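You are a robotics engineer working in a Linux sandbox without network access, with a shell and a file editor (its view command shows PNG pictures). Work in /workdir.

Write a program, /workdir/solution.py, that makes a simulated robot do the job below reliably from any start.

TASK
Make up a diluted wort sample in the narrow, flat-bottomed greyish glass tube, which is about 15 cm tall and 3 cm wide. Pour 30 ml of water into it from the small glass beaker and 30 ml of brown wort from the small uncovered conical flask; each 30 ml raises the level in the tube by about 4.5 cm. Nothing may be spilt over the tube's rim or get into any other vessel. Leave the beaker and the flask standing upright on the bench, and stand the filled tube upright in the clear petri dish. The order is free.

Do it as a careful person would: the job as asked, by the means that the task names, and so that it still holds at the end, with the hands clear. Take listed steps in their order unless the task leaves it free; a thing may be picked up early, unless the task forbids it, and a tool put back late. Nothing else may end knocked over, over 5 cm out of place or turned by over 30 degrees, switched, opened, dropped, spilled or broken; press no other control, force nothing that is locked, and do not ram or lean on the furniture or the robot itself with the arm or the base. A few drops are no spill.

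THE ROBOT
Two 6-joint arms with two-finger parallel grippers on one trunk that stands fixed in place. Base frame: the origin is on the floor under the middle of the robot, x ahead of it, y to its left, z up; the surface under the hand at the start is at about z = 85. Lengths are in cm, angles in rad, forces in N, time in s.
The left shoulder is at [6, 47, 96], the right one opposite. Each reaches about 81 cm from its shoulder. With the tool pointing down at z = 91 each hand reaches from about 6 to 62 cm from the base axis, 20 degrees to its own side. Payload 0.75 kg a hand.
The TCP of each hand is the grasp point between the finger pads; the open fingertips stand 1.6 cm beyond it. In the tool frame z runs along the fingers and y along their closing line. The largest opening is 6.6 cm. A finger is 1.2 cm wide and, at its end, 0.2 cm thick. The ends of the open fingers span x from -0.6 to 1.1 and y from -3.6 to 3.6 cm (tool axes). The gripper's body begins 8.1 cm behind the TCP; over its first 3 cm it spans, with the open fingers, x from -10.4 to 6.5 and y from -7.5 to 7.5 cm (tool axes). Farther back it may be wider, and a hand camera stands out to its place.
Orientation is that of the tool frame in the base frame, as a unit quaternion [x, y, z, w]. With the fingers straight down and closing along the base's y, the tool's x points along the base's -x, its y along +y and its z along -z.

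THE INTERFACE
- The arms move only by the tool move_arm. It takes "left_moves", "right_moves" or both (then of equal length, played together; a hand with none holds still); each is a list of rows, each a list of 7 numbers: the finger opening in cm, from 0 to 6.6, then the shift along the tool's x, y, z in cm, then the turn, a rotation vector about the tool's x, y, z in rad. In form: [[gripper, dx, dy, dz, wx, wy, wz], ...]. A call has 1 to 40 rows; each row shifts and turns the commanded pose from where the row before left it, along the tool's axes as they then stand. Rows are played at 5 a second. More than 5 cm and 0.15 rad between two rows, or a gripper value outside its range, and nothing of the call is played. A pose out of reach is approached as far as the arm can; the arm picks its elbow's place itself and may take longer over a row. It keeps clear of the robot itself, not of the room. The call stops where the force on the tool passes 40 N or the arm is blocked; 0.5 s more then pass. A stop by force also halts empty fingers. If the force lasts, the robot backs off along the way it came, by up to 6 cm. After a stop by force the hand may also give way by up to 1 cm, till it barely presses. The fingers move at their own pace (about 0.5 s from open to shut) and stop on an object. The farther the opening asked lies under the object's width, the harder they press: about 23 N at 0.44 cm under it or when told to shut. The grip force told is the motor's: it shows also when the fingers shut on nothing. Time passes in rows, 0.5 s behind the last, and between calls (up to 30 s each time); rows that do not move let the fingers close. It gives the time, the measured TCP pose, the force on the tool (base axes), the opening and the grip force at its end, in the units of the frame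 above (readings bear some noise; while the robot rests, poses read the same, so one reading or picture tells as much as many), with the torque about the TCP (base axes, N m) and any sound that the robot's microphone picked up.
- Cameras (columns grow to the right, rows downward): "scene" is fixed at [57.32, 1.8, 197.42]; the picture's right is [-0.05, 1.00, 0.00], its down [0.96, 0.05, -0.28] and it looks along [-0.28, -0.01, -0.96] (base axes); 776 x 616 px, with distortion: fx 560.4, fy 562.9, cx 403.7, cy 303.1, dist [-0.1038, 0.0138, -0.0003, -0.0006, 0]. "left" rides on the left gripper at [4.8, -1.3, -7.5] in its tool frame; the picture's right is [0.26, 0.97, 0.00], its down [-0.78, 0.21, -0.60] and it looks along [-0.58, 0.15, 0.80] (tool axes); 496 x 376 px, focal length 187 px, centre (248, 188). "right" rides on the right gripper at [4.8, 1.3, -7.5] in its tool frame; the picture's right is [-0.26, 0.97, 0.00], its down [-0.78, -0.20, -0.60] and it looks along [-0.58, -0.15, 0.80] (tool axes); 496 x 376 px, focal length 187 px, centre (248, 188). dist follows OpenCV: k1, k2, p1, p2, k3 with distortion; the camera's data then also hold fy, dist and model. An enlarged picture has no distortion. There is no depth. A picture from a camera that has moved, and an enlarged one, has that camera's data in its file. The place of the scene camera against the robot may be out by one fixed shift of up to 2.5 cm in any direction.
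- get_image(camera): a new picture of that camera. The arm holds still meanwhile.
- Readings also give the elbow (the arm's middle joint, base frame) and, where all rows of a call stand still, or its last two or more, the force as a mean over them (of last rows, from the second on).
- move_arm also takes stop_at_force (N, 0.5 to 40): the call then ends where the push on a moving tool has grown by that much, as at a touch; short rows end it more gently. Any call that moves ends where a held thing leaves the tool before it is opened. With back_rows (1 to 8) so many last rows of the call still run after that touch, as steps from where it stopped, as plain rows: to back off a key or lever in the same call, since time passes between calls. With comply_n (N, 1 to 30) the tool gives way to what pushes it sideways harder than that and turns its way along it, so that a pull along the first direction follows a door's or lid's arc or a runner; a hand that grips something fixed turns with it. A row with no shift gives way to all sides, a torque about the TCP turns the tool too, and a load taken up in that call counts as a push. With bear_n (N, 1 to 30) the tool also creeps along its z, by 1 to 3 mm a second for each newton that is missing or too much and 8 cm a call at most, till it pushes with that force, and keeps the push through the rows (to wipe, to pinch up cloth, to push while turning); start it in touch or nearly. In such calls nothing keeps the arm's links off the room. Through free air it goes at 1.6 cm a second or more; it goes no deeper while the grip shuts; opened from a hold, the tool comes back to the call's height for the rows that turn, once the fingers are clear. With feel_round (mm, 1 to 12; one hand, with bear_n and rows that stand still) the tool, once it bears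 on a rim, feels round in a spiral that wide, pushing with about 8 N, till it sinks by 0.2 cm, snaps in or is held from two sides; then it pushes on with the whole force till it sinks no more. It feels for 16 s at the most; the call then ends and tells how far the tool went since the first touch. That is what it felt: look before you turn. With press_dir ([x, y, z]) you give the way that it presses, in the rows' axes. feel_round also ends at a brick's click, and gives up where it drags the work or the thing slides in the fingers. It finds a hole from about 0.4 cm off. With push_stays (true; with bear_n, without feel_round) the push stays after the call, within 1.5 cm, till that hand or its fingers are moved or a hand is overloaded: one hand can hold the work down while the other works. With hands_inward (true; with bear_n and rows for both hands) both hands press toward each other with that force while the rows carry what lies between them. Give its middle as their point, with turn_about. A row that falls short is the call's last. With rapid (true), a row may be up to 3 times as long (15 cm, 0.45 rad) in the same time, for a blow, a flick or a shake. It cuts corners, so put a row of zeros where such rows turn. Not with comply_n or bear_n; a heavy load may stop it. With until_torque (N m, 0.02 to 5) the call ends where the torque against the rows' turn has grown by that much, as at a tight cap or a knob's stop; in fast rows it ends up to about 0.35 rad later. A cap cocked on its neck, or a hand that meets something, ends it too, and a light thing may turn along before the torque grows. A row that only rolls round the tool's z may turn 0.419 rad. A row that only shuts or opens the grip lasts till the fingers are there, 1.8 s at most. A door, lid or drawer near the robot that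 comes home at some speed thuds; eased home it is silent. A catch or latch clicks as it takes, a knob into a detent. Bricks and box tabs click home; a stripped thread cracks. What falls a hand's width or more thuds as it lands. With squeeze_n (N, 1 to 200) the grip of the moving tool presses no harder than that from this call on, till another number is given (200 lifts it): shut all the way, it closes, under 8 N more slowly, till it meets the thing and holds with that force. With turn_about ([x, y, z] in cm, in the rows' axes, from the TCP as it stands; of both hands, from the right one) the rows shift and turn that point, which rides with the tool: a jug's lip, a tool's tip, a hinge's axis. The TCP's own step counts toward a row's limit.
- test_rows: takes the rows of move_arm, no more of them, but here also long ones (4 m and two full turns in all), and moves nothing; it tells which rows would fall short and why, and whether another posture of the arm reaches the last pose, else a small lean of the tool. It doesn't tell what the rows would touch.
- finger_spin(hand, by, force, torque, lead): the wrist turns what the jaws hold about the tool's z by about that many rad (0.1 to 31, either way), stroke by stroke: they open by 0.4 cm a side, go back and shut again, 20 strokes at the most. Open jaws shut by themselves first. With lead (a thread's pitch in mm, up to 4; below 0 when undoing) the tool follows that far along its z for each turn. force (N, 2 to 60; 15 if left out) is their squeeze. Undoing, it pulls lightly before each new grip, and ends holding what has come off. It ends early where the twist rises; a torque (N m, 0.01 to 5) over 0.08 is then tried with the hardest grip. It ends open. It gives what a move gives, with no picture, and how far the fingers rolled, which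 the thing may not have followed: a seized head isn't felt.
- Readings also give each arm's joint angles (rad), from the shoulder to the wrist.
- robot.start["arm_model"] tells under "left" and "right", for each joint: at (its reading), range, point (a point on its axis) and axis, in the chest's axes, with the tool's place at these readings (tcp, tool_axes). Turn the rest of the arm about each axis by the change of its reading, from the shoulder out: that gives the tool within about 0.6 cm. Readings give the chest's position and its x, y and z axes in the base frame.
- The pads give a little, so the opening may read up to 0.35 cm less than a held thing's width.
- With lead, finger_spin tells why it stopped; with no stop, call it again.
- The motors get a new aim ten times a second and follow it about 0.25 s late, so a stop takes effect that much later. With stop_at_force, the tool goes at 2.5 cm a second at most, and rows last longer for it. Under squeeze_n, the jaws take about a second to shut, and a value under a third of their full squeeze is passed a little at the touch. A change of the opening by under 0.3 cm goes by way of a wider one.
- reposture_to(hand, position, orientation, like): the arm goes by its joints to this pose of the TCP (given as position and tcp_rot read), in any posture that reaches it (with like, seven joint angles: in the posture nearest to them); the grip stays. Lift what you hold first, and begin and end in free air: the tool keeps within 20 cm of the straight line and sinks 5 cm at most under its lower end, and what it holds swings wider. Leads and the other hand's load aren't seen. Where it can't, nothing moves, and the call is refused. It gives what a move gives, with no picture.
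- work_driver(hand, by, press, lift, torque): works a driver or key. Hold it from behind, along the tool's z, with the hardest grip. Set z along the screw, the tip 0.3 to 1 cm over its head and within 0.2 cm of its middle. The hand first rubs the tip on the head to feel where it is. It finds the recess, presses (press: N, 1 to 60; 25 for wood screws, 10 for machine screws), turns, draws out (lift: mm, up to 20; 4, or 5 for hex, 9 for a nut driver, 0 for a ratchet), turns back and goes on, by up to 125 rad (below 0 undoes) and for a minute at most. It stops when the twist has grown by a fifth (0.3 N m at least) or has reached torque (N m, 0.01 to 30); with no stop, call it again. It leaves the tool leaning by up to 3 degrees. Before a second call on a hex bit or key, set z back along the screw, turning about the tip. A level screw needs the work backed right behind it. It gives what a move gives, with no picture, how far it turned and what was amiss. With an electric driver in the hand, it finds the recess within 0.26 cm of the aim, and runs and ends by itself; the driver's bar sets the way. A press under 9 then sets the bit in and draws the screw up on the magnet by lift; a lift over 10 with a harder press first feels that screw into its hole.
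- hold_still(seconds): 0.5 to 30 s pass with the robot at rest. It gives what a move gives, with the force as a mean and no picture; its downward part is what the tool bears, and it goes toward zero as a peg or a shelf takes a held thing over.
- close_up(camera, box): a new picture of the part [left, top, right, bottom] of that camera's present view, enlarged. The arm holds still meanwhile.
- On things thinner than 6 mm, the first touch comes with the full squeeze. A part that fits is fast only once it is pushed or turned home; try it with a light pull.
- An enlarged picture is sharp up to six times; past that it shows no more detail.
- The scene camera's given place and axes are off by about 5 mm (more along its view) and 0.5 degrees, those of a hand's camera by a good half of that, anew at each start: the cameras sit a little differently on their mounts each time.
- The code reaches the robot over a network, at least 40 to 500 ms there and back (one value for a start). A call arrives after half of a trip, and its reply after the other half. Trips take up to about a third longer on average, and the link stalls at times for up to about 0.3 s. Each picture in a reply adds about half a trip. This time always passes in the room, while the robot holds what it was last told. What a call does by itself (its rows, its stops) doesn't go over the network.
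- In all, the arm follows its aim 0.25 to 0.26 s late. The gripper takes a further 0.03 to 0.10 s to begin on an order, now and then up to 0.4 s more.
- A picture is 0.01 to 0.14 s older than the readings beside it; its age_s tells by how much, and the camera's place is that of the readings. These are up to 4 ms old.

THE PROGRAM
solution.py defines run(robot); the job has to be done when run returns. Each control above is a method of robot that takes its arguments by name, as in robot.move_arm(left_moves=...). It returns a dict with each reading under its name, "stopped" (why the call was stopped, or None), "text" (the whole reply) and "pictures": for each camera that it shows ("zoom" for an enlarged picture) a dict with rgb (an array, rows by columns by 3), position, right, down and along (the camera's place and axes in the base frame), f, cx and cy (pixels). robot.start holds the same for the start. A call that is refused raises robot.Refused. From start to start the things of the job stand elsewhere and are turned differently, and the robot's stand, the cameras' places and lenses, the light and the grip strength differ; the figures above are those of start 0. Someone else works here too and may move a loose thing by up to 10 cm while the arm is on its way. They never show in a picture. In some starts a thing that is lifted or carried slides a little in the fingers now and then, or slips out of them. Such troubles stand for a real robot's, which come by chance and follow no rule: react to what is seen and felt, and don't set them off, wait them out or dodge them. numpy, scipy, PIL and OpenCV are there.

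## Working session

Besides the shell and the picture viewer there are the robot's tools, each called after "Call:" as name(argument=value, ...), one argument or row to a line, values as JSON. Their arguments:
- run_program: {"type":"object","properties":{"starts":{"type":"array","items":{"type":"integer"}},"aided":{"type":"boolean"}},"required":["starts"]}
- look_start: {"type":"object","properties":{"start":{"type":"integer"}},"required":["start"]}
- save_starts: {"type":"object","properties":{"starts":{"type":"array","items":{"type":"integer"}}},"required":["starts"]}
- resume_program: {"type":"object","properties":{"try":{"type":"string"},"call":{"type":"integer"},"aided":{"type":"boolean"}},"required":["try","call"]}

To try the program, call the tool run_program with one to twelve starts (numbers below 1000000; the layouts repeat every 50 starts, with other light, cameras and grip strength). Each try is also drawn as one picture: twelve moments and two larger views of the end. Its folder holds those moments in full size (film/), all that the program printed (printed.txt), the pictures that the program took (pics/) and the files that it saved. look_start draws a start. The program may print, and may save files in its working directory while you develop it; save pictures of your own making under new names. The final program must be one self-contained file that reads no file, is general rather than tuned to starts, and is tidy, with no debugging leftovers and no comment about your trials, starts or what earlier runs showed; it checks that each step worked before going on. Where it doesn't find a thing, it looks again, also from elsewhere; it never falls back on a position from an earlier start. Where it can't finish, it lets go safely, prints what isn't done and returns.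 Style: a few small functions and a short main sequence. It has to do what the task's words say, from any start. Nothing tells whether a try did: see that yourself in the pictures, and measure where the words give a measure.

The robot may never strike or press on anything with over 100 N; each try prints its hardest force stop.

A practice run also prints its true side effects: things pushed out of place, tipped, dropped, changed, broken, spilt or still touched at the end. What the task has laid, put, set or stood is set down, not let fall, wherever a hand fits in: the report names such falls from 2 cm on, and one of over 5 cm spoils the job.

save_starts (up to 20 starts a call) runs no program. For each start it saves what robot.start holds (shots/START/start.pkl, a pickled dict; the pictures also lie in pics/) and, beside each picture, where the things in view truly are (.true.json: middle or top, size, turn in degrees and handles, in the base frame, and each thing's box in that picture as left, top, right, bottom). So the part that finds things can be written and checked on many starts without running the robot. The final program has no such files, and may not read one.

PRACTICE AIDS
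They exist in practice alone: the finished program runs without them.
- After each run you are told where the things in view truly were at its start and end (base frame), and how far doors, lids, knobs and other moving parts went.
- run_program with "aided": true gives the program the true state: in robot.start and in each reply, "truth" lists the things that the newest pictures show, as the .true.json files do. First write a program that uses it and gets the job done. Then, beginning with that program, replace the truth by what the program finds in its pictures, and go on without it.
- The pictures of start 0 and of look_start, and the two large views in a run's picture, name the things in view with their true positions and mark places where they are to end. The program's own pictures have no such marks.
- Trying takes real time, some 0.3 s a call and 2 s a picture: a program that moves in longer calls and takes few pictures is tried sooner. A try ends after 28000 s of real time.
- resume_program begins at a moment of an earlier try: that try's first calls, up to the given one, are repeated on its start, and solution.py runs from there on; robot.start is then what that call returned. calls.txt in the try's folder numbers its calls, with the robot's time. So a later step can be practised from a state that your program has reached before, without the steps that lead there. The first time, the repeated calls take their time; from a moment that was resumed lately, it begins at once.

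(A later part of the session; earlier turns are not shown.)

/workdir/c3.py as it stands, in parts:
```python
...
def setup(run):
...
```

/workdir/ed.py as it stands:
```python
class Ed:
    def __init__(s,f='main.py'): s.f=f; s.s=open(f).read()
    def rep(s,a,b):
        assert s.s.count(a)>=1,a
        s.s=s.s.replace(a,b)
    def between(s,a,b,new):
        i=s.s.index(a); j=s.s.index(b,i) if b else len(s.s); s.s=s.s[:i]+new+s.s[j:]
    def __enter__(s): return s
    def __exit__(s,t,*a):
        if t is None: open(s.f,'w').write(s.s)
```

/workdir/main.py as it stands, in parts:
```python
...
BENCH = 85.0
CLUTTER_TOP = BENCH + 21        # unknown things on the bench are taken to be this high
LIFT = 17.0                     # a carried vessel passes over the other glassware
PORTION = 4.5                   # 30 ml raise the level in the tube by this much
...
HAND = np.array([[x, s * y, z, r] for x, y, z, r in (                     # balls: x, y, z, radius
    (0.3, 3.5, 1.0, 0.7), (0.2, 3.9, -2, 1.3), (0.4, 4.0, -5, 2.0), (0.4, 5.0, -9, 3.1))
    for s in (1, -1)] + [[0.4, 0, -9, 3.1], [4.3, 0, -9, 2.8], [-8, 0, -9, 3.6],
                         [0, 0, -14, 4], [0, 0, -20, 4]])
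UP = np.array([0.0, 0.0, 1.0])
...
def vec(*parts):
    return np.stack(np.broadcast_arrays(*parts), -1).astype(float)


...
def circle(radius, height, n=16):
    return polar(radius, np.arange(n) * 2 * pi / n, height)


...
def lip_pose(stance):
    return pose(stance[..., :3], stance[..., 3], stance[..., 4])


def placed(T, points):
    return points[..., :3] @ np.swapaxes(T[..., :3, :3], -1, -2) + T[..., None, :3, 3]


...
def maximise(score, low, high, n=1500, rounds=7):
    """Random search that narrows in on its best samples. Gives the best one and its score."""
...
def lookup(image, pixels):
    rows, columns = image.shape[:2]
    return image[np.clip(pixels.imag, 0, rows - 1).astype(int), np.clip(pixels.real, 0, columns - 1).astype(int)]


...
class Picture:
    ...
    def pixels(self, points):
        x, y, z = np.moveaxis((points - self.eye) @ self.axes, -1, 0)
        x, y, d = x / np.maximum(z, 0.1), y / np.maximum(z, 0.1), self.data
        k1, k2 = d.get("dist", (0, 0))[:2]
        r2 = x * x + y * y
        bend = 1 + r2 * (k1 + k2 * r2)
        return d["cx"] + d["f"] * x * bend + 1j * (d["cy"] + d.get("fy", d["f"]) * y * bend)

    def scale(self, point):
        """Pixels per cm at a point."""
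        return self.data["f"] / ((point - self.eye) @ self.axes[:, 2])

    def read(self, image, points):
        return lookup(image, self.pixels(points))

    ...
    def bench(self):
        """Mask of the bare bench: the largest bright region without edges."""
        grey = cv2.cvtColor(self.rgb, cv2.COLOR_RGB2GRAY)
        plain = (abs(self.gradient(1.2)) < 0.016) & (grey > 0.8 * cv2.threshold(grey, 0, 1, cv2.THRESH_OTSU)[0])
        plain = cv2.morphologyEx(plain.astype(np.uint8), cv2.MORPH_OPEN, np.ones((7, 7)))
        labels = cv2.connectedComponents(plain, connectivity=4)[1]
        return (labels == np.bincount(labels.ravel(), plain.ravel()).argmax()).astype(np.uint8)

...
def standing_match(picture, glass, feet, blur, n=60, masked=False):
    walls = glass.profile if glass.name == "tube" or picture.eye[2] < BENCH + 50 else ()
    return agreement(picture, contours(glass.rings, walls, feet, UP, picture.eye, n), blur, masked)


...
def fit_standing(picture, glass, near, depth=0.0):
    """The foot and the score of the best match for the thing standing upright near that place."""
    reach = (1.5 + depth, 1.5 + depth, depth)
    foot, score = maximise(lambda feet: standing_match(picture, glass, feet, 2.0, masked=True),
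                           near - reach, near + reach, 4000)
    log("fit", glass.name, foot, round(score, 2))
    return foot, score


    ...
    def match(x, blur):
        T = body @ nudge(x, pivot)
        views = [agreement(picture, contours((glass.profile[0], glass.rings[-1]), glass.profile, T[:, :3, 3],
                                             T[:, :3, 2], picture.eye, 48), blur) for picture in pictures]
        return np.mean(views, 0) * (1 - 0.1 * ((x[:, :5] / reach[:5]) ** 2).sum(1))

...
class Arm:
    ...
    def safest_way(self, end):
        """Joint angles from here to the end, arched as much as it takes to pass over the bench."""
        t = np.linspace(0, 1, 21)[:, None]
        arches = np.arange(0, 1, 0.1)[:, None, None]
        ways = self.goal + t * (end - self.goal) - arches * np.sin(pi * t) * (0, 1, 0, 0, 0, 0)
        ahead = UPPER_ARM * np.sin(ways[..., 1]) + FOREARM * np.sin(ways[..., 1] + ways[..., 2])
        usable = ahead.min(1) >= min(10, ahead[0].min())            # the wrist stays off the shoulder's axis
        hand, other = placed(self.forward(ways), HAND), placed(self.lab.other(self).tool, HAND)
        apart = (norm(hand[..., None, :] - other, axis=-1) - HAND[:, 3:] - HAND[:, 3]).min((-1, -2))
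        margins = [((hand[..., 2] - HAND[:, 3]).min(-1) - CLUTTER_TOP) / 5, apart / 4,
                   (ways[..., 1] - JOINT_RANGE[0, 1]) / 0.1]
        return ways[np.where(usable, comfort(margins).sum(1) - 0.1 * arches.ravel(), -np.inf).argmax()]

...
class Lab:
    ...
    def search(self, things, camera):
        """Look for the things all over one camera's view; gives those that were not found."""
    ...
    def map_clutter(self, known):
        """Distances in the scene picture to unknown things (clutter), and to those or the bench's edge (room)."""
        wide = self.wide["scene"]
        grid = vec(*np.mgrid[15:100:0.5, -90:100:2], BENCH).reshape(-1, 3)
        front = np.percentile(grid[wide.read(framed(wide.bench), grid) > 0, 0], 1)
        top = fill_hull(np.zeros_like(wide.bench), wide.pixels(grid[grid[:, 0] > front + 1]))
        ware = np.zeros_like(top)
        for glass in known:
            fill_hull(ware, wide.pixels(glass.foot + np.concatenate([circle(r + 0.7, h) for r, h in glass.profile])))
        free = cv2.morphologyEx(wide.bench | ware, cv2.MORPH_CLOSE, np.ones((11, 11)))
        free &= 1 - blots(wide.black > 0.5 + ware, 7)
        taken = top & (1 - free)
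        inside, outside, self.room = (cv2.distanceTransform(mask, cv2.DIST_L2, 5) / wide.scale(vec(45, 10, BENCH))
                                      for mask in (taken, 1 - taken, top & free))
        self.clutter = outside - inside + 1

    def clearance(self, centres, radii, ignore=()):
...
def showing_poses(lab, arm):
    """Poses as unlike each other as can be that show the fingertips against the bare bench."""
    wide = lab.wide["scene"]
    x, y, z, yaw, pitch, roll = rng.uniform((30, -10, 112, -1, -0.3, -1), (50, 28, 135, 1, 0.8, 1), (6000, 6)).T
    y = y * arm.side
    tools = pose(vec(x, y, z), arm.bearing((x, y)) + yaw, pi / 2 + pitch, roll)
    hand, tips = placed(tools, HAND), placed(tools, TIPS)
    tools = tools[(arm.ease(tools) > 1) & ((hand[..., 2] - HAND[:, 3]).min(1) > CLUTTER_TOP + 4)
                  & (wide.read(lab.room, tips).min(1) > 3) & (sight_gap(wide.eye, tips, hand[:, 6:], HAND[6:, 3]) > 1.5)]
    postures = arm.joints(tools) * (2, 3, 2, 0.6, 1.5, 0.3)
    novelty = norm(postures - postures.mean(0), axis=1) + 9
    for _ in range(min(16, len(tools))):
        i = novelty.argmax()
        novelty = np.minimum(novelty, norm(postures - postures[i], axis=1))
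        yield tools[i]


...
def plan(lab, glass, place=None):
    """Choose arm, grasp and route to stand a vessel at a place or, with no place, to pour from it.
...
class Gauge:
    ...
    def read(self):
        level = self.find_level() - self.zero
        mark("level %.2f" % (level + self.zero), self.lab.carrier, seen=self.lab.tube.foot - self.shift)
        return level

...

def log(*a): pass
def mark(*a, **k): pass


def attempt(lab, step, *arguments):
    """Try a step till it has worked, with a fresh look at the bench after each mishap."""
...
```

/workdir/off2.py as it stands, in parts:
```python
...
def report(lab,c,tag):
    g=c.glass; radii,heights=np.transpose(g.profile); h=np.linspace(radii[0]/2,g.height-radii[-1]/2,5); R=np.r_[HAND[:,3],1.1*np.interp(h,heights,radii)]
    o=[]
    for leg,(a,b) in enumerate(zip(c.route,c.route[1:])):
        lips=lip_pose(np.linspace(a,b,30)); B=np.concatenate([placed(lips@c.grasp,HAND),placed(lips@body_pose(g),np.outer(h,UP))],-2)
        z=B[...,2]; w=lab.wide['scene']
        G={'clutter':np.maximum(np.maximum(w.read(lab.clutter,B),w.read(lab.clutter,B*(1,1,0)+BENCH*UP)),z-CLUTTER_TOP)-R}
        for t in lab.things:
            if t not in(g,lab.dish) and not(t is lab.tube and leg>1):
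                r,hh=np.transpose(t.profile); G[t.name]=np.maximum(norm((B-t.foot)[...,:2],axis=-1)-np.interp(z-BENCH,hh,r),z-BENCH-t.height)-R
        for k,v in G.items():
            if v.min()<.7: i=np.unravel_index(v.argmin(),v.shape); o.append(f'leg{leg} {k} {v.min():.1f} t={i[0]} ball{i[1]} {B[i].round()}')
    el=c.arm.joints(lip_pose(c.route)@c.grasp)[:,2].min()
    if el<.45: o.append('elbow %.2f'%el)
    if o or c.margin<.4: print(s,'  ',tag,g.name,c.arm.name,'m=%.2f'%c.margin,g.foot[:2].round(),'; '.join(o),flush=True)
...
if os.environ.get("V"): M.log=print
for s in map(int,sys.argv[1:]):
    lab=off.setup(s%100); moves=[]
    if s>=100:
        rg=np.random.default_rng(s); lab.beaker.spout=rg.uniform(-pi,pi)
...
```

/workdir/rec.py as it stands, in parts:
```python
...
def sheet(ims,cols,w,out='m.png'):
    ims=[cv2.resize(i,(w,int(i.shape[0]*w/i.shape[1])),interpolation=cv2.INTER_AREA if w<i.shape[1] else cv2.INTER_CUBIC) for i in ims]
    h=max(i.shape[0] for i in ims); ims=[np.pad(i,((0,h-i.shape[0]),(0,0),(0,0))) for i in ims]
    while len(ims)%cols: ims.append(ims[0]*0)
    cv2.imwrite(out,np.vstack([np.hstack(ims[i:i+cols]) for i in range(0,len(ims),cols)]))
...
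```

View /workdir/m.png

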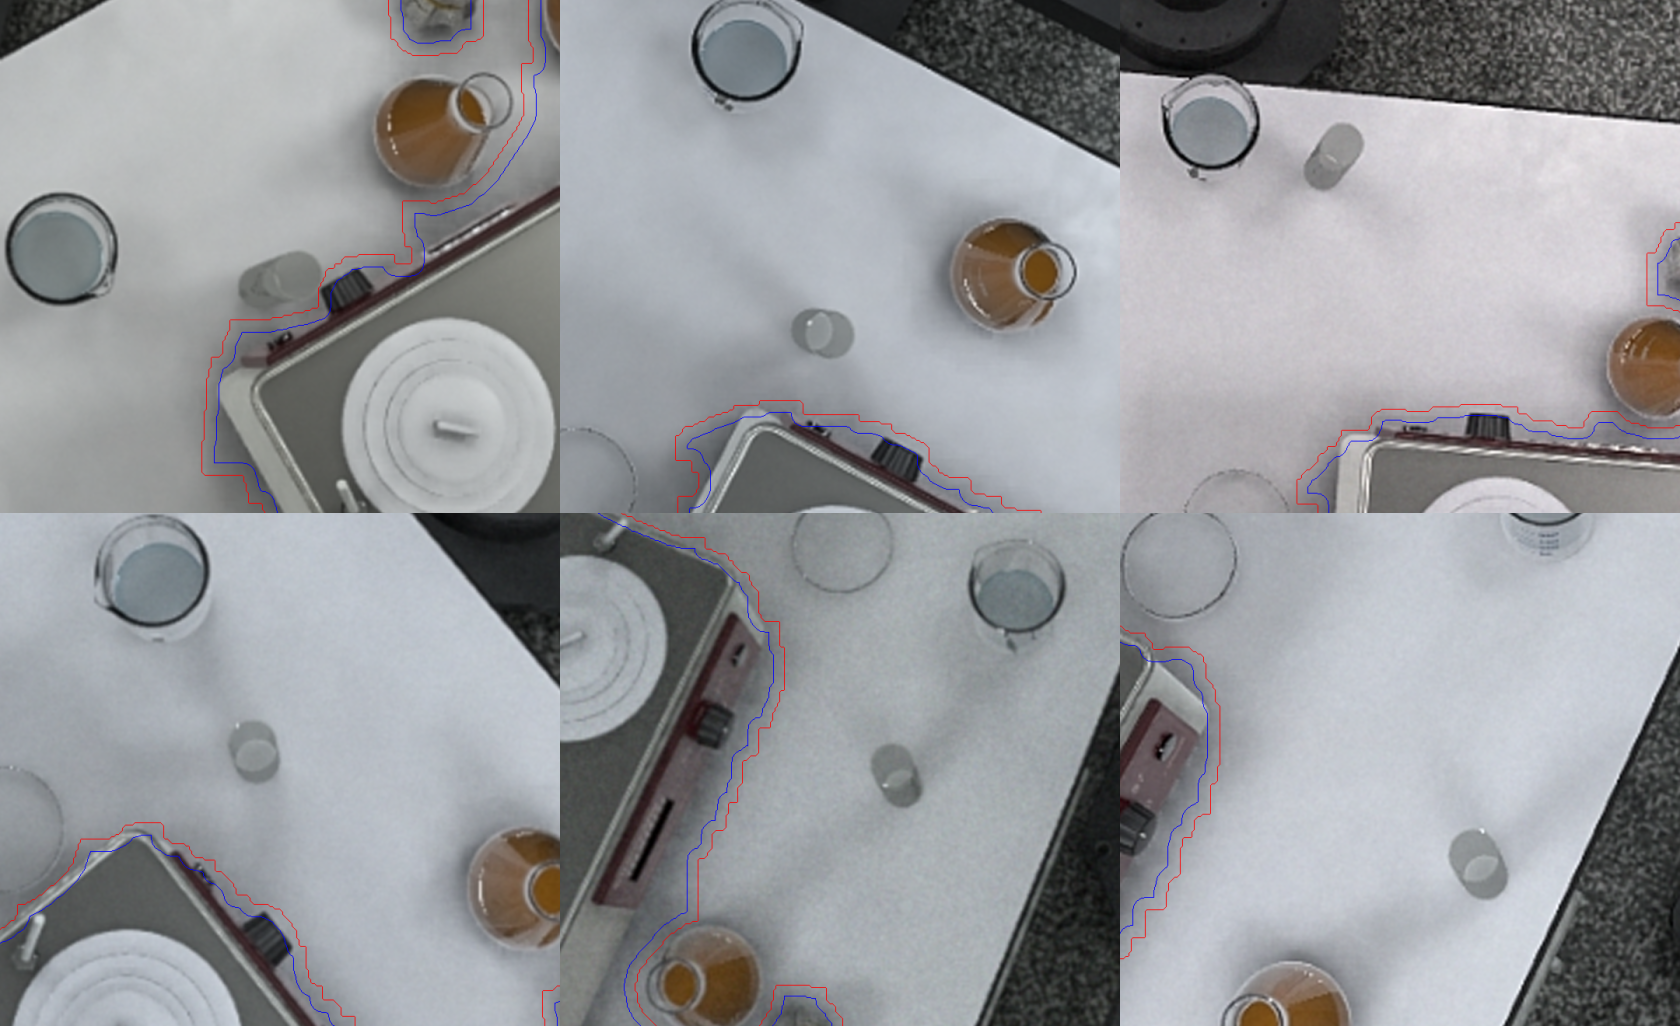

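```bash
cd /workdir && ls runs | tr '\n' ' '; python3 - <<'E'
s=open('off2.py').read()
s=s.replace("for s in map(int,sys.argv[1:]):\n    lab=off.setup(s%100); moves=[]\n    if s>=100:","import c3\nfor s in sys.argv[1:]:\n    s=s if 'start' in s else int(s)\n    lab=c3.setup(s) if isinstance(s,str) else off.setup(s%100); moves=[]\n    if not isinstance(s,str) and s>=100:")
open('off2.py','w').write(s)
E
R30=$(ls runs | grep 'start30$' | tail -1); (python3 off2.py 023_start2 $R30 022_start10 > o1.txt 2>&1 & python3 off2.py 023_start34 023_start37 023_start5 > o2.txt 2>&1; wait); cat o1.txt o2.txt; python3 c3.py 023_start2 $R30 022_start10
```

```text
003_start0 004_start0 005_start0 006_start0 007_start0 008_start0 009_start50 010_start1 010_start50 011_start10 011_start13 011_start14 011_start16 011_start19 011_start2 011_start21 011_start26 011_start3 011_start32 011_start35 011_start5 012_start13 012_start14 012_start2 012_start21 013_start0 014_start28 015_start24 015_start4 015_start7 016_start1 016_start10 016_start13 016_start14 016_start17 016_start2 016_start24 016_start30 016_start32 016_start4 016_start5 016_start8 017_start1 017_start10 017_start13 017_start14 017_start2 017_start30 017_start32 017_start5 018_start10 018_start13 018_start14 018_start17 018_start2 018_start28 019_start10 019_start17 019_start2 019_start28 019_start56 019_start59 020_start59 021_start59 022_start10 022_start5 022_start56 022_start59 023_start2 023_start21 023_start23 023_start34 023_start37 023_start5 023_start2    pour flask left m=0.15 [50. 40.] leg0 clutter 0.4 t=0 ball7 [52. 30. 99.]; leg1 clutter 0.4 t=2 ball13 [48. 38. 99.]
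023_start2 moves b42,-22 t39,-9 t54,3
017_start30    pour flask left m=0.23 [49. 43.] leg0 clutter 0.4 t=19 ball3 [ 51.  39. 105.]
017_start30 moves t36,9 b41,26 t54,-11
022_start10    stand tube left m=0.47 [40.  2.] elbow 0.43
022_start10 moves b42,12 t40,1 t70,9
023_start34    stand flask left m=0.21 [54. 43.] leg0 clutter 0.5 t=0 ball2 [49. 43. 97.]
023_start34    stand tube left m=0.22 [48. 14.] leg2 clutter 0.5 t=6 ball4 [ 64.  14. 108.]; elbow 0.38
023_start34 moves t48,13 f46,28 t69,9
023_start37    pour flask left m=0.34 [53. 31.] 
023_start37 moves b43,17 t40,5 t56,-16
023_start5    stand tube left m=0.43 [42. -6.] elbow 0.39
023_start5 moves b47,-20 t41,-6 t69,7
```

```bash
cd /workdir && python3 - <<'E'
from ed import Ed
with Ed() as e:
    e.rep('''    arm, yaw, x, score = max(options, key=lambda option: option[3])
    log("plan", glass.name, arm.name, int(np.sign(yaw)), x, round(score, 2), margins''','''    arm, yaw, x, _ = max(options, key=lambda option: option[3])
    log("plan", glass.name, arm.name, int(np.sign(yaw)), x, round(_, 2), margins''')
    e.rep('''    x, score = maximise(merit, (-2, 18, 26, 0.8), (2, 28, 34, 1.15))
    log("watch", x, round(score, 2)''','''    x, _ = maximise(merit, (-2, 18, 26, 0.8), (2, 28, 34, 1.15))
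    log("watch", x, round(_, 2)''')
E
cat > mk.py <<'E'
"""main.py -> solution.py without the development hooks"""
import re
s=open('main.py').read()
s=s.replace('def log(*a): pass\ndef mark(*a, **k): pass\n\n\n','')
s=''.join(l for l in s.splitlines(True) if not re.match(r'\s+(log|mark)\(',l))
s=s.replace('''    foot, score = maximise(lambda feet: standing_match(picture, glass, feet, 2.0, masked=True),
                           near - reach, near + reach, 4000)
    return foot, score
''','''    return maximise(lambda feet: standing_match(picture, glass, feet, 2.0, masked=True),
                    near - reach, near + reach, 4000)
''')
s=s.replace('''        level = self.find_level() - self.zero
        return level
''','''        return self.find_level() - self.zero
''')
assert 'truth' not in s and not re.search(r'(?<![.\w])(log|mark)\(',s)
compile(s,'solution.py','exec'); open('solution.py','w').write(s)
print(len(s.splitlines()),'lines, longest',max(map(len,s.splitlines())))
E
cp main.py main_v9.py; cat dev_solution.py; python3 mk.py; python3 -m pyflakes solution.py 2>&1 | head
```

```text
import sys; sys.path.insert(0,'/workdir')
import harness
def run(robot): harness.run(robot,None,True)
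1105 lines, longest 121
python3.13: No module named pyflakes
```

Call:
run_program(
  starts=[37],
)

```text
start 37: the program ran to its end; ended at 675 s after 346 calls; force stops 0; side effects: bath dial was changed; picture: runs/024_start37/film.png
truly, at the start (base frame, cm): small beaker middle [47.9, 2.0, 89.8], turned -161.0 degrees; comparison tube middle [57.1, 14.1, 92.5], turned 25.0 degrees; culture bench top [60.0, -35.0, 85.0], turned 180.0 degrees; small wort flask middle [53.4, 30.9, 92.1], turned -7.0 degrees; petri dish middle [57.4, -17.0, 85.7], turned -2.0 degrees; paper cover middle [40.5, 64.6, 101.3], turned -177.0 degrees; paper cover middle [52.2, 48.0, 101.0], turned -177.0 degrees; paper cover middle [52.1, 59.5, 100.9], turned -156.0 degrees; paper cover middle [44.3, 37.3, 89.3], turned 180.0 degrees; large wort flask middle [40.5, 64.6, 93.8], turned -177.0 degrees; large wort flask middle [52.2, 48.0, 93.8], turned -177.0 degrees; large water flask middle [52.1, 59.5, 93.8], turned -156.0 degrees; paper cover middle [52.4, 72.5, 100.9], turned -157.0 degrees; bath lid middle [69.8, 52.1, 104.4], turned -160.0 degrees; large water flask middle [52.4, 72.5, 93.8], turned -157.0 degrees; bath ring middle [69.8, 52.1, 103.2], turned 180.0 degrees
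truly, at the end (base frame, cm): small beaker middle [43.9, 17.7, 89.8], turned -155.0 degrees; comparison tube middle [57.3, -17.1, 92.9], turned 0.0 degrees; culture bench top [60.0, -35.0, 85.0], turned 180.0 degrees; small wort flask middle [53.7, 30.8, 92.1], turned -9.0 degrees; petri dish middle [57.4, -17.0, 85.7], turned -2.0 degrees; paper cover middle [44.3, 37.3, 89.3], turned 180.0 degrees
truly, parts that move: bath power button slides from 0 (shut) to 2 (open) mm: -0 at the start, -0 to -0 on the way, -0 at the end; bath temperature dial turns from 0 (shut) to 300 (open) degrees: 0 at the start, 0 to 35.1 on the way, 16.2 at the end; second bench drawer slides from 0 (shut) to 360 (open) mm: 30 at the start, 30 to 30 on the way, 30 at the end; third bench drawer slides from 0 (shut) to 360 (open) mm: 0 at the start, 0 to 0 on the way, 0 at the end
Done: the tube stands in the dish, filled to 9.2 cm.
```

```bash
cd /workdir && ls runs/024_start37/pics | grep png | tr '\n' ' '; sed -n 1,140p runs/024_start37/calls.txt | cut -c1-70 | awk '{printf "%s | ", $0}' | cut -c1-6000; cat show.py
```

```text
000_left.png 000_right.png 000_scene.png 004_scene.png 008_zoom.png 012_zoom.png 015_zoom.png 018_zoom.png 020_zoom.png 023_zoom.png 027_zoom.png 029_zoom.png 035_zoom.png 039_zoom.png 042_zoom.png 045_zoom.png 047_zoom.png 050_zoom.png 052_zoom.png 056_zoom.png 059_scene.png 060_zoom.png 061_zoom.png 062_zoom.png 063_zoom.png 069_scene.png 070_zoom.png 095_scene.png 096_zoom.png 097_zoom.png 098_zoom.png 099_zoom.png 105_scene.png 106_zoom.png 139_scene.png 140_zoom.png 141_zoom.png 142_zoom.png 143_zoom.png 149_scene.png 150_zoom.png 159_right.png 160_zoom.png 166_zoom.png 168_zoom.png 170_zoom.png 171_zoom.png 172_zoom.png 177_zoom.png 179_zoom.png 181_zoom.png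 183_zoom.png 185_zoom.png 187_zoom.png 189_zoom.png 191_zoom.png 193_zoom.png 195_zoom.png 197_zoom.png 199_zoom.png 201_zoom.png 204_zoom.png 206_zoom.png 208_zoom.png 210_zoom.png 212_zoom.png 214_zoom.png 216_zoom.png 220_zoom.png 222_zoom.png 244_scene.png 245_zoom.png 246_zoom.png 247_zoom.png 248_zoom.png 253_scene.png 254_zoom.png 265_right.png 266_zoom.png 271_zoom.png 273_zoom.png 275_zoom.png 276_zoom.png 277_zoom.png 287_zoom.png 289_zoom.png 297_zoom.png 299_zoom.png 306_zoom.png 309_zoom.png 332_scene.png 333_zoom.png 334_zoom.png 335_zoom.png 336_zoom.png 341_scene.png 342_zoom.png 350_scene.png 351_zoom.png 370_scene.png 371_zoom.png 372_zoom.png 373_zoom.png 374_zoom.png 375_zoom.png 376_zoom.png 378_left.png 379_zoom.png 1 4.2 s move_arm | 2 8.6 s move_arm | 3 8.7 s get_image | 4 17.6 s move_arm | 5 19.5 s move_arm | 6 19.7 s close_up | 7 28.8 s move_arm | 8 32.5 s move_arm | 9 32.6 s close_up | 10 35.9 s move_arm | 11 36.1 s close_up | 12 42.5 s move_arm | 13 42.7 s close_up | 14 47.0 s move_arm | 15 47.1 s close_up | 16 54.4 s move_arm | 17 54.6 s close_up | 18 63.4 s move_arm | 19 64.3 s move_arm | 20 64.5 s close_up | 21 67.9 s move_arm | 22 68.1 s close_up | 23 75.6 s move_arm | 24 84.4 s move_arm | 25 86.1 s move_arm | 26 86.3 s close_up | 27 95.4 s move_arm | 28 96.8 s move_arm | 29 97.0 s close_up | 30 100.5 s move_arm | 31 100.6 s close_up | 32 107.0 s move_arm | 33 107.2 s close_up | 34 112.2 s move_arm | 35 112.4 s close_up | 36 117.3 s move_arm | 37 117.5 s close_up | 38 122.5 s move_arm | 39 122.7 s close_up | 40 131.5 s move_arm | 41 133.8 s move_arm | 42 134.0 s close_up | 43 142.2 s move_arm | 44 143.9 s get_image | 45 145.2 s close_up | 46 146.5 s close_up | 47 147.3 s close_up | 48 148.5 s close_up | 49 159.9 s move_arm | 50 160.9 s move_arm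 | 51 161.9 s move_arm | 52 162.8 s move_arm | 53 162.9 s get_image | 54 163.2 s close_up | 55 165.7 s move_arm | 56 166.6 s move_arm | 57 167.9 s move_arm | 58 169.2 s move_arm | 59 170.9 s move_arm | 60 173.8 s move_arm | 61 176.1 s move_arm | 62 177.0 s move_arm | 63 178.7 s move_arm | 64 180.0 s move_arm | 65 181.2 s move_arm | 66 182.6 s move_arm | 67 183.8 s move_arm | 68 185.2 s move_arm | 69 186.4 s move_arm | 70 188.8 s move_arm | 71 190.1 s move_arm | 72 191.8 s move_arm | 73 193.1 s move_arm | 74 195.7 s move_arm | 75 201.2 s move_arm | 76 201.4 s get_image | 77 202.5 s close_up | 78 203.8 s close_up | 79 204.8 s close_up | 80 206.1 s close_up | 81 231.7 s move_arm | 82 233.7 s move_arm | 83 234.6 s move_arm | 84 235.5 s move_arm | 85 235.6 s get_image | 86 235.9 s close_up | 87 238.5 s move_arm | 88 239.3 s move_arm | 89 240.2 s move_arm | 90 241.1 s move_arm | 91 242.0 s move_arm | 92 242.9 s move_arm | 93 247.8 s move_arm | 94 249.1 s move_arm | 95 252.1 s move_arm | 96 255.0 s move_arm | 97 257.1 s move_arm | 98 258.0 s move_arm | 99 258.9 s move_arm | 100 259.8 s move_arm | 101 260.6 s move_arm | 102 261.5 s move_arm | 103 263.2 s move_arm | 104 264.5 s move_arm | 105 265.8 s move_arm | 106 267.2 s move_arm | 107 268.5 s move_arm | 108 269.8 s move_arm | 109 271.1 s move_arm | 110 272.6 s move_arm | 111 274.4 s move_arm | 112 275.9 s move_arm | 113 277.2 s move_arm | 114 279.7 s move_arm | 115 284.6 s move_arm | 116 284.8 s get_image | 117 286.1 s close_up | 118 287.3 s close_up | 119 288.2 s close_up | 120 289.4 s close_up | 121 300.7 s move_arm | 122 302.6 s move_arm | 123 303.5 s move_arm | 124 304.4 s move_arm | 125 304.6 s get_image | 126 304.9 s close_up | 127 307.4 s move_arm | 128 308.8 s move_arm | 129 310.1 s move_arm | 130 313.2 s move_arm | 131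 319.6 s move_arm | 132 325.3 s move_arm | 133 326.2 s move_arm | 134 326.4 s get_image | 135 326.7 s close_up | 136 329.0 s move_arm | 137 329.9 s move_arm | 138 330.8 s move_arm | 139 331.9 s move_arm | 140 332.7 s move_arm | 
"""show.py rundir cols width n1 n2 ... : montage of the pictures of those calls (hand pictures turned upright)"""
import sys,cv2,rec,numpy as np
E=rec.load('runs/'+sys.argv[1]); P={e['n']:e for e in E if e.get('pics')}
ims=[]
for n in map(int,sys.argv[4:]):
    n=min(P,key=lambda k:abs(k-n)); e=P[n]; im=cv2.imread(e['file'])
    if e['kw']['camera']!='scene': im=im[::-1,::-1].copy()
    cv2.putText(im,str(n),(5,25),0,.8,(0,0,255),2); ims.append(im)
rec.sheet(ims,int(sys.argv[2]),int(sys.argv[3]))
```

View /workdir/runs/024_start37/film.png

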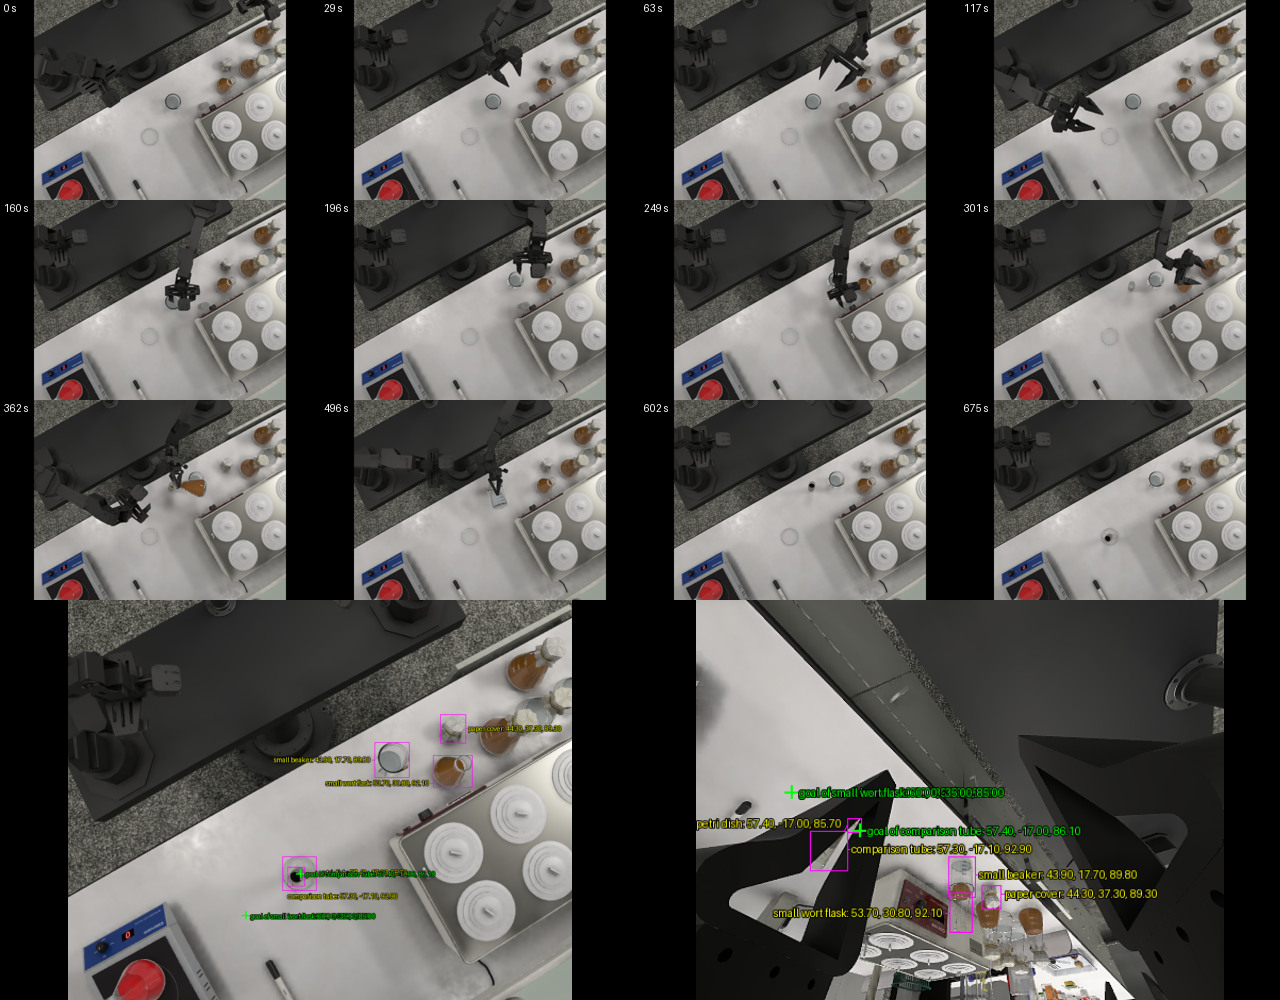

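```bash
cd /workdir && ls runs/024_start37/film; python3 - <<'E'
import cv2,rec,glob
f=sorted(glob.glob('runs/024_start37/film/*'))
im=cv2.imread([x for x in f if 'png' in x or 'jpg' in x][6]); print(im.shape)
h,w=im.shape[:2]
ims=[cv2.resize(im[int(.38*h):int(.64*h),int(.55*w):int(.81*w)],(776,616),interpolation=cv2.INTER_CUBIC)]+[cv2.imread(f'runs/024_start37/pics/{n}_zoom.png') for n in ('099','106')]
rec.sheet(ims,3,560)
E
```

```text
00_0s.png
01_29s.png
02_63s.png
03_117s.png
04_160s.png
05_196s.png
06_249s.png
07_301s.png
08_362s.png
09_496s.png
10_602s.png
11_675s.png
(400, 640, 3)
```

View /workdir/m.png

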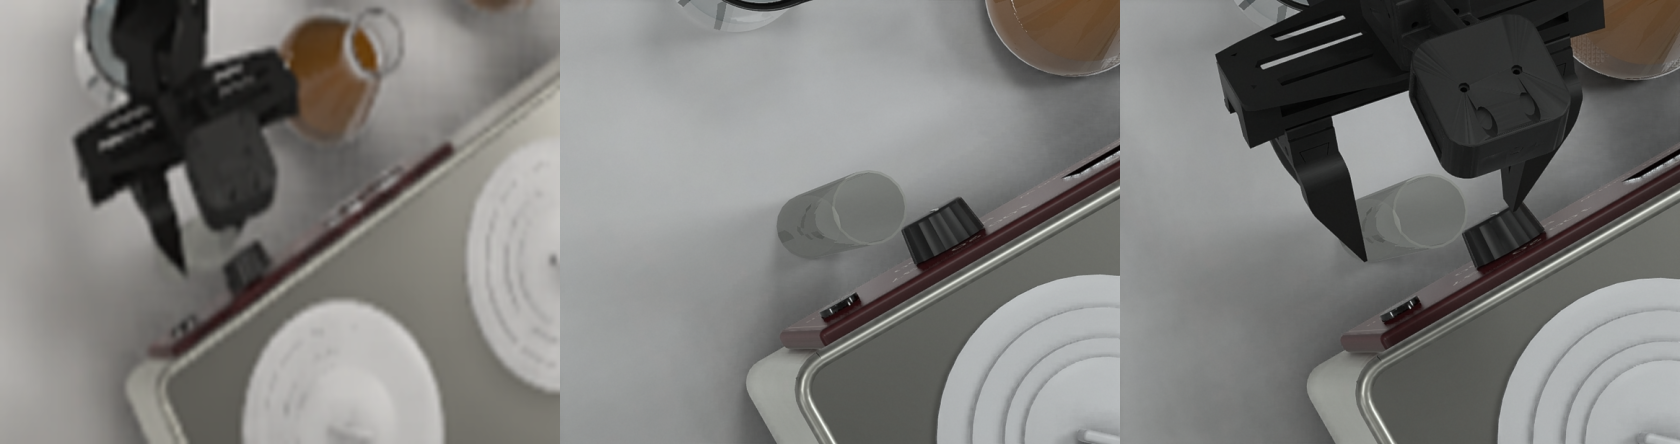

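```bash
cd /workdir && python3 - <<'E'
import c3,main as M,numpy as np,cv2,rec
from main import *
M.log=print
lab=c3.setup('023_start37'); w=lab.wide['scene']; print(lab.tube.foot,w.eye)
lab.beaker.foot=np.array([43,17.5,85])
c=M.plan(lab,lab.tube,np.array([40,5,85.]))
B=placed(lip_pose(c.route[0])@c.grasp,HAND); F=B*(1,1,0)+85*UP
print(w.read(lab.clutter,B)[:4],w.read(lab.clutter,F)[:4])
k=8; im=cv2.resize(w.rgb[...,::-1],None,fx=k,fy=k,interpolation=cv2.INTER_CUBIC)
for th,col in((1,(0,0,255)),(0,(255,0,0))):
    m=(cv2.resize(lab.clutter,None,fx=k,fy=k)<th).astype(np.uint8); cv2.drawContours(im,cv2.findContours(m,cv2.RETR_LIST,cv2.CHAIN_APPROX_NONE)[0],-1,col,1)
for P,col in((B,(0,255,0)),(F,(0,255,255))):
    for p,r,b in zip(w.pixels(P)*k,HAND[:6,3],P): cv2.circle(im,(int(p.real),int(p.imag)),int(r*k*w.scale(b)),col,1)
p=w.pixels(lab.tube.foot)*k; cv2.imwrite('m.png',im[int(p.imag)-350:int(p.imag)+250,int(p.real)-300:int(p.real)+500])
E
```

```text
[56.6 14.2 85. ] [ 52.72  -5.51 197.41]
plan tube left -1 [ 0.71  1.34  0.02 15.29 13.01 -0.12  0.  ] -0.15 [1.02 0.58 1.02 0.68 1.3  1.64]
[0.62 2.39 2.66 4.88] [2.14 2.35 3.32 4.6 ]
```

View /workdir/m.png

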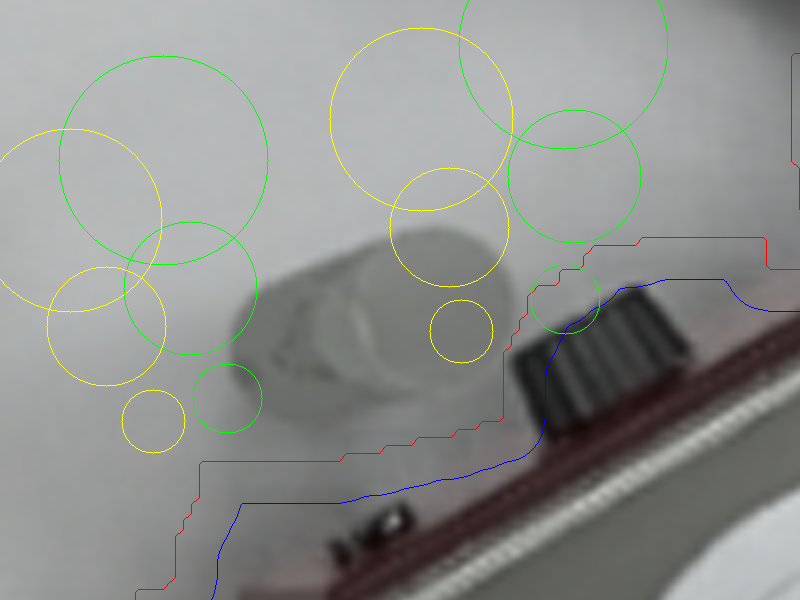

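```bash
cd /workdir && python3 - <<'E'
from ed import Ed
with Ed() as e:
    e.rep('''        """The least gap between a set of balls and what stands on the bench."""
        wide, z = self.wide["scene"], centres[..., 2]
        beside = np.maximum(wide.read(self.clutter, centres), wide.read(self.clutter, centres * (1, 1, 0) + BENCH * UP))
        gap = np.maximum(beside, z - CLUTTER_TOP)
''','''        """The least gap between a set of balls and what stands on the bench. A ball is free if
        bare bench shows behind it or, with room to spare for knobs that overhang, under it."""
        wide, z = self.wide["scene"], centres[..., 2]
        under = wide.read(self.clutter, centres * (1, 1, 0) + BENCH * UP) - np.maximum(1.8 - radii, 0)
        gap = np.max([wide.read(self.clutter, centres), under, z - CLUTTER_TOP], 0)
''')
E
python3 - <<'E'
import c3,main as M,numpy as np,cv2,rec
from main import *
M.log=print
lab=c3.setup('023_start37'); w=lab.wide['scene']
lab.beaker.foot=np.array([43,17.5,85])
for i in range(4):
    c=M.plan(lab,lab.tube,np.array([40,5,85.]))
    B=placed(lip_pose(c.route[0])@c.grasp,HAND); F=B*(1,1,0)+85*UP
    print(w.read(lab.clutter,B)[:4],w.read(lab.clutter,F)[:4])
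E
(python3 off2.py 023_start2 017_start30 022_start10 > o1.txt 2>&1 & python3 off2.py 023_start34 023_start37 023_start5 > o2.txt 2>&1; wait); cat o1.txt o2.txt
```

```text
plan tube left -1 [ 0.69  1.58 -0.37 13.26 13.85  0.26  0.21] -0.43 [0.97 0.36 0.97 0.65 1.38 1.21]
[1.38 1.69 3.67 3.67] [2.7  1.55 4.43 3.81]
plan tube left -1 [ 0.73  1.59 -0.14 13.02 16.91 -0.35 -0.05] -0.44 [0.93 0.36 0.93 0.65 1.06 1.8 ]
[1.38 1.69 3.67 3.64] [2.7  1.73 4.43 3.81]
plan tube left -1 [ 0.65  1.55 -0.   13.57 17.   -0.1  -0.31] -0.44 [1.04 0.33 1.03 0.65 1.03 1.98]
[1.24 1.69 3.53 4.02] [2.63 1.76 4.29 3.91]
plan tube left -1 [ 0.65  1.56 -0.29 16.08 15.4   0.12  0.1 ] -0.43 [0.93 0.33 0.93 0.65 1.33 1.4 ]
[1.24 1.69 3.67 3.84] [2.63 1.73 4.29 3.91]
023_start2    stand flask left m=0.01 [50. 40.] leg0 clutter 0.1 t=0 ball4 [44. 37. 98.]; leg1 clutter 0.7 t=3 ball13 [ 49.  37. 102.]
023_start2 moves b42,-22 t38,-4 f42,12 t54,3
017_start30    pour flask left m=0.12 [49. 43.] leg0 clutter 0.4 t=14 ball3 [ 51.  39. 103.]
017_start30 moves t36,9 b41,26 t54,-11
022_start10    stand tube left m=0.46 [40.  2.] elbow 0.41
022_start10 moves b42,12 t40,1 t70,9
023_start34    stand flask left m=0.03 [54. 43.] leg0 clutter 0.1 t=0 ball7 [57. 34. 99.]
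023_start34    stand tube left m=0.11 [48. 14.] leg2 clutter 0.3 t=5 ball4 [ 65.  14. 108.]
023_start34 moves t48,13 f46,28 t69,9
023_start37    stand tube left m=0.36 [57. 14.] 
023_start37    pour flask left m=0.27 [53. 31.] leg0 clutter 0.7 t=0 ball4 [47. 31. 98.]
023_start37 moves b43,17 t40,5 t56,-16
023_start5    stand tube left m=0.43 [42. -6.] elbow 0.39
023_start5 moves b47,-20 t41,-6 t69,7
```

```bash
cd /workdir && cat > c4.py <<'E'
import c3,sys,rec,numpy as np,cv2,main as M
from main import *
ims=[]
for run in sys.argv[1:]:
    try: lab=c3.setup(run)
    except Exception as e: print(run,repr(e)); continue
    w=lab.wide['scene']; k=2; sc=w.scale(vec(45,10,85))
    C=lab.clutter if isinstance(lab.clutter,np.ndarray) else lab.clutter[0][0]
    n,L,st,ce=cv2.connectedComponentsWithStats((C<0).astype(np.uint8))
    im=cv2.resize(w.rgb[...,::-1],None,fx=k,fy=k,interpolation=cv2.INTER_CUBIC)
    for i in range(1,n):
        a=st[i,4]/sc**2; m=cv2.resize((L==i).astype(np.uint8),None,fx=k,fy=k,interpolation=0)
        cv2.drawContours(im,cv2.findContours(m,cv2.RETR_LIST,cv2.CHAIN_APPROX_NONE)[0],-1,(0,200,0) if a<60 else (255,0,0),2)
        cv2.putText(im,'%d'%a,tuple((ce[i]*k).astype(int)),0,.7,(0,0,255),2)
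    c=w.pixels(lab.flask.foot)*k; im=np.pad(im,((400,400),(400,400),(0,0)))
    im=im[int(c.imag)+180:int(c.imag)+620,int(c.real)+180:int(c.real)+620].copy(); cv2.putText(im,run[9:],(5,30),0,1,(0,0,255),2); ims.append(im)
rec.sheet(ims,6,270)
E
python3 c4.py 023_start2 017_start30 022_start10 023_start34 023_start37 023_start5 023_start21 023_start23 022_start56 022_start59 019_start17 019_start28 018_start13 018_start14 017_start1 017_start32 016_start4 016_start8
```

```text
(no output)
```

View /workdir/m.png

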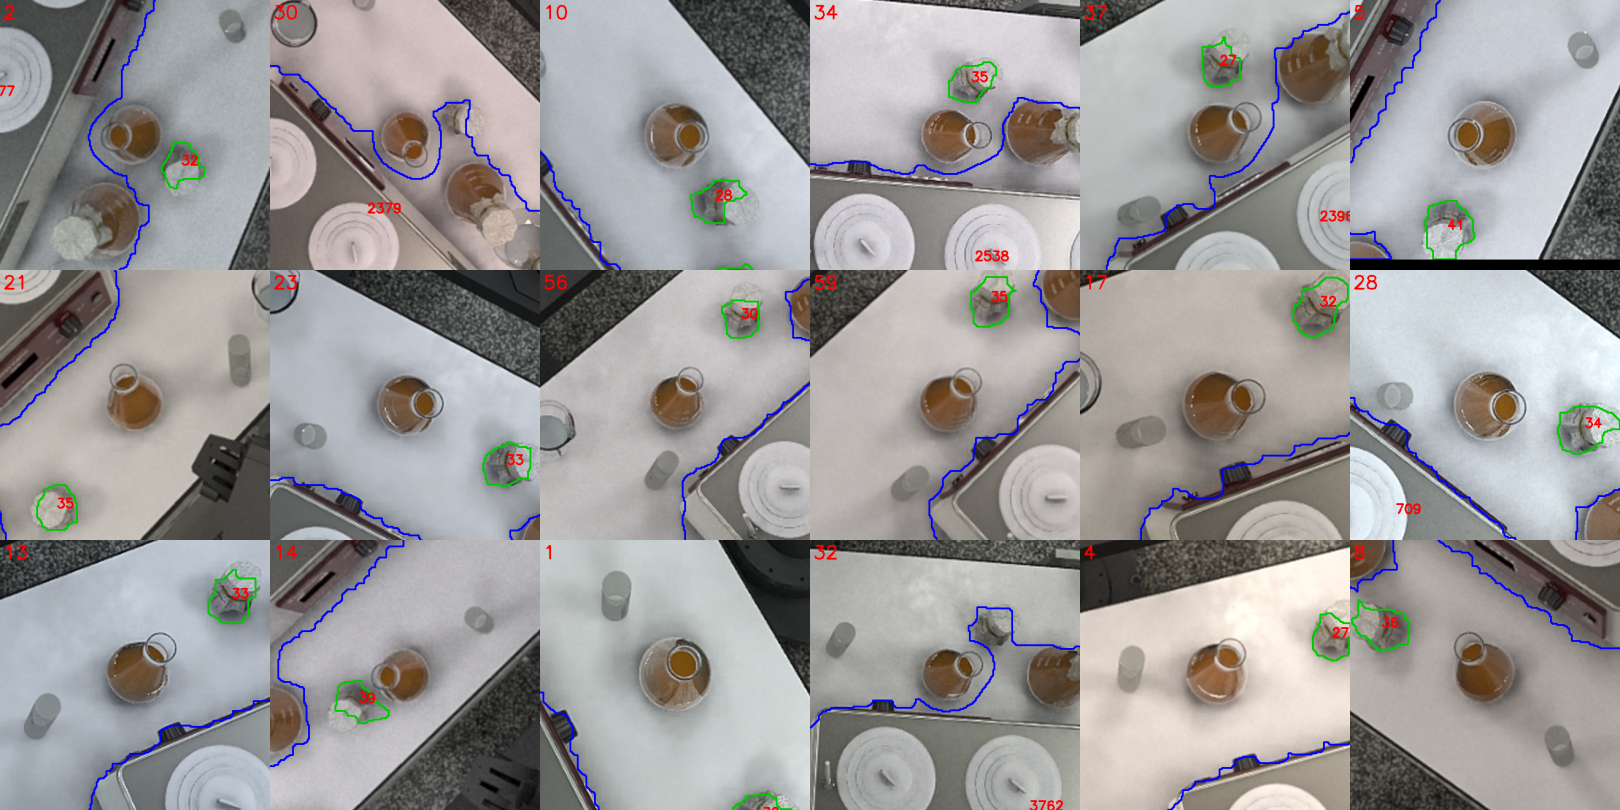

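```bash
cd /workdir && python3 - <<'E'
from ed import Ed
with Ed() as e:
    e.rep('''CLUTTER_TOP = BENCH + 21        # unknown things on the bench are taken to be this high
''','''BULK_TOP = BENCH + 21           # bulky unknown things on the bench are taken to reach this high,
CLUTTER_TOP = BENCH + 9         # and small ones this high
''')
    e.rep("min(-1) - CLUTTER_TOP) / 5","min(-1) - BULK_TOP) / 5")
    e.rep("min(1) > CLUTTER_TOP + 4","min(1) > BULK_TOP + 4")
    e.rep('''        """Distances in the scene picture to unknown things (clutter), and to those or the bench's edge (room)."""
        wide = self.wide["scene"]
''','''        """Distances in the scene picture to unknown things of each height, and to those or the bench's edge."""
        wide = self.wide["scene"]

        def depth_in(mask):
            return cv2.distanceTransform(mask.astype(np.uint8), cv2.DIST_L2, 5) / wide.scale(vec(45, 10, BENCH))

''')
    e.rep('''        inside, outside, self.room = (cv2.distanceTransform(mask, cv2.DIST_L2, 5) / wide.scale(vec(45, 10, BENCH))
                                      for mask in (taken, 1 - taken, top & free))
        self.clutter = outside - inside + 1
''','''        distance = depth_in(1 - taken) - depth_in(taken) + 1
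        self.clutter = {CLUTTER_TOP: distance, BULK_TOP: np.maximum(distance, depth_in(distance > -3.7) - 6.5)}
        self.room = depth_in(top & free)
''')
    e.rep('''        wide, z = self.wide["scene"], centres[..., 2]
        under = wide.read(self.clutter, centres * (1, 1, 0) + BENCH * UP) - np.maximum(1.8 - radii, 0)
        gap = np.max([wide.read(self.clutter, centres), under, z - CLUTTER_TOP], 0)
''','''        behind, under = (self.wide["scene"].pixels(points) for points in (centres, centres * (1, 1, 0) + BENCH * UP))
        z, spare = centres[..., 2], np.maximum(1.8 - radii, 0)
        gap = np.minimum(*(np.max([lookup(distance, behind), lookup(distance, under) - spare, z - top], 0)
                           for top, distance in self.clutter.items()))
''')
s=open('off2.py').read()
s=s.replace("G={'clutter':np.maximum(np.maximum(w.read(lab.clutter,B),w.read(lab.clutter,B*(1,1,0)+BENCH*UP)),z-CLUTTER_TOP)-R}","G={'clutter%d'%top:np.maximum(np.maximum(w.read(C,B),w.read(C,B*(1,1,0)+BENCH*UP)),z-top)-R for top,C in lab.clutter.items()}")
open('off2.py','w').write(s)
s=open('c4.py').read()
s=s.replace("C=lab.clutter if isinstance(lab.clutter,np.ndarray) else lab.clutter[0][0]","C=lab.clutter[BULK_TOP]")
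open('c4.py','w').write(s)
s=open('c3.py').read()
s=s.replace("cv2.resize(lab.clutter,","cv2.resize(lab.clutter[BULK_TOP],")
open('c3.py','w').write(s)
E
python3 c4.py 023_start2 017_start30 022_start10 023_start34 023_start37 023_start5 022_start59 019_start28 018_start14 017_start32 016_start4 016_start8
(python3 off2.py 023_start2 017_start30 022_start10 017_start32 > o1.txt 2>&1 & python3 off2.py 023_start34 023_start37 023_start5 018_start14 > o2.txt 2>&1; wait); cat o1.txt o2.txt
```

```text
023_start2    pour flask left m=0.31 [50. 40.] leg1 clutter94 0.7 t=3 ball13 [48. 37. 97.]; leg1 clutter106 0.7 t=3 ball13 [48. 37. 97.]
023_start2 moves b42,-22 t39,-9 t54,3
017_start30    pour flask left m=0.30 [49. 43.] leg0 clutter106 0.6 t=21 ball3 [ 51.  39. 106.]
017_start30 moves t39,4 b41,26 t54,-11
022_start10    stand tube left m=0.47 [40.  2.] elbow 0.43
022_start10 moves b42,12 t40,1 t70,9
017_start32 moves t35,-18 t61,4
023_start34    pour flask left m=0.26 [54. 43.] leg1 clutter106 0.6 t=5 ball13 [ 53.  41. 100.]
023_start34    stand tube left m=0.20 [48. 14.] 
023_start34 moves t48,13 t69,9
023_start37    stand tube left m=0.36 [57. 14.] 
023_start37 moves b43,17 t40,5 t56,-16
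023_start5    stand tube left m=0.40 [42. -6.] elbow 0.39
023_start5 moves b47,-20 t41,-6 t69,7
018_start14    stand beaker left m=0.45 [55.  1.] elbow 0.40
018_start14 moves b38,7 t59,-16
```

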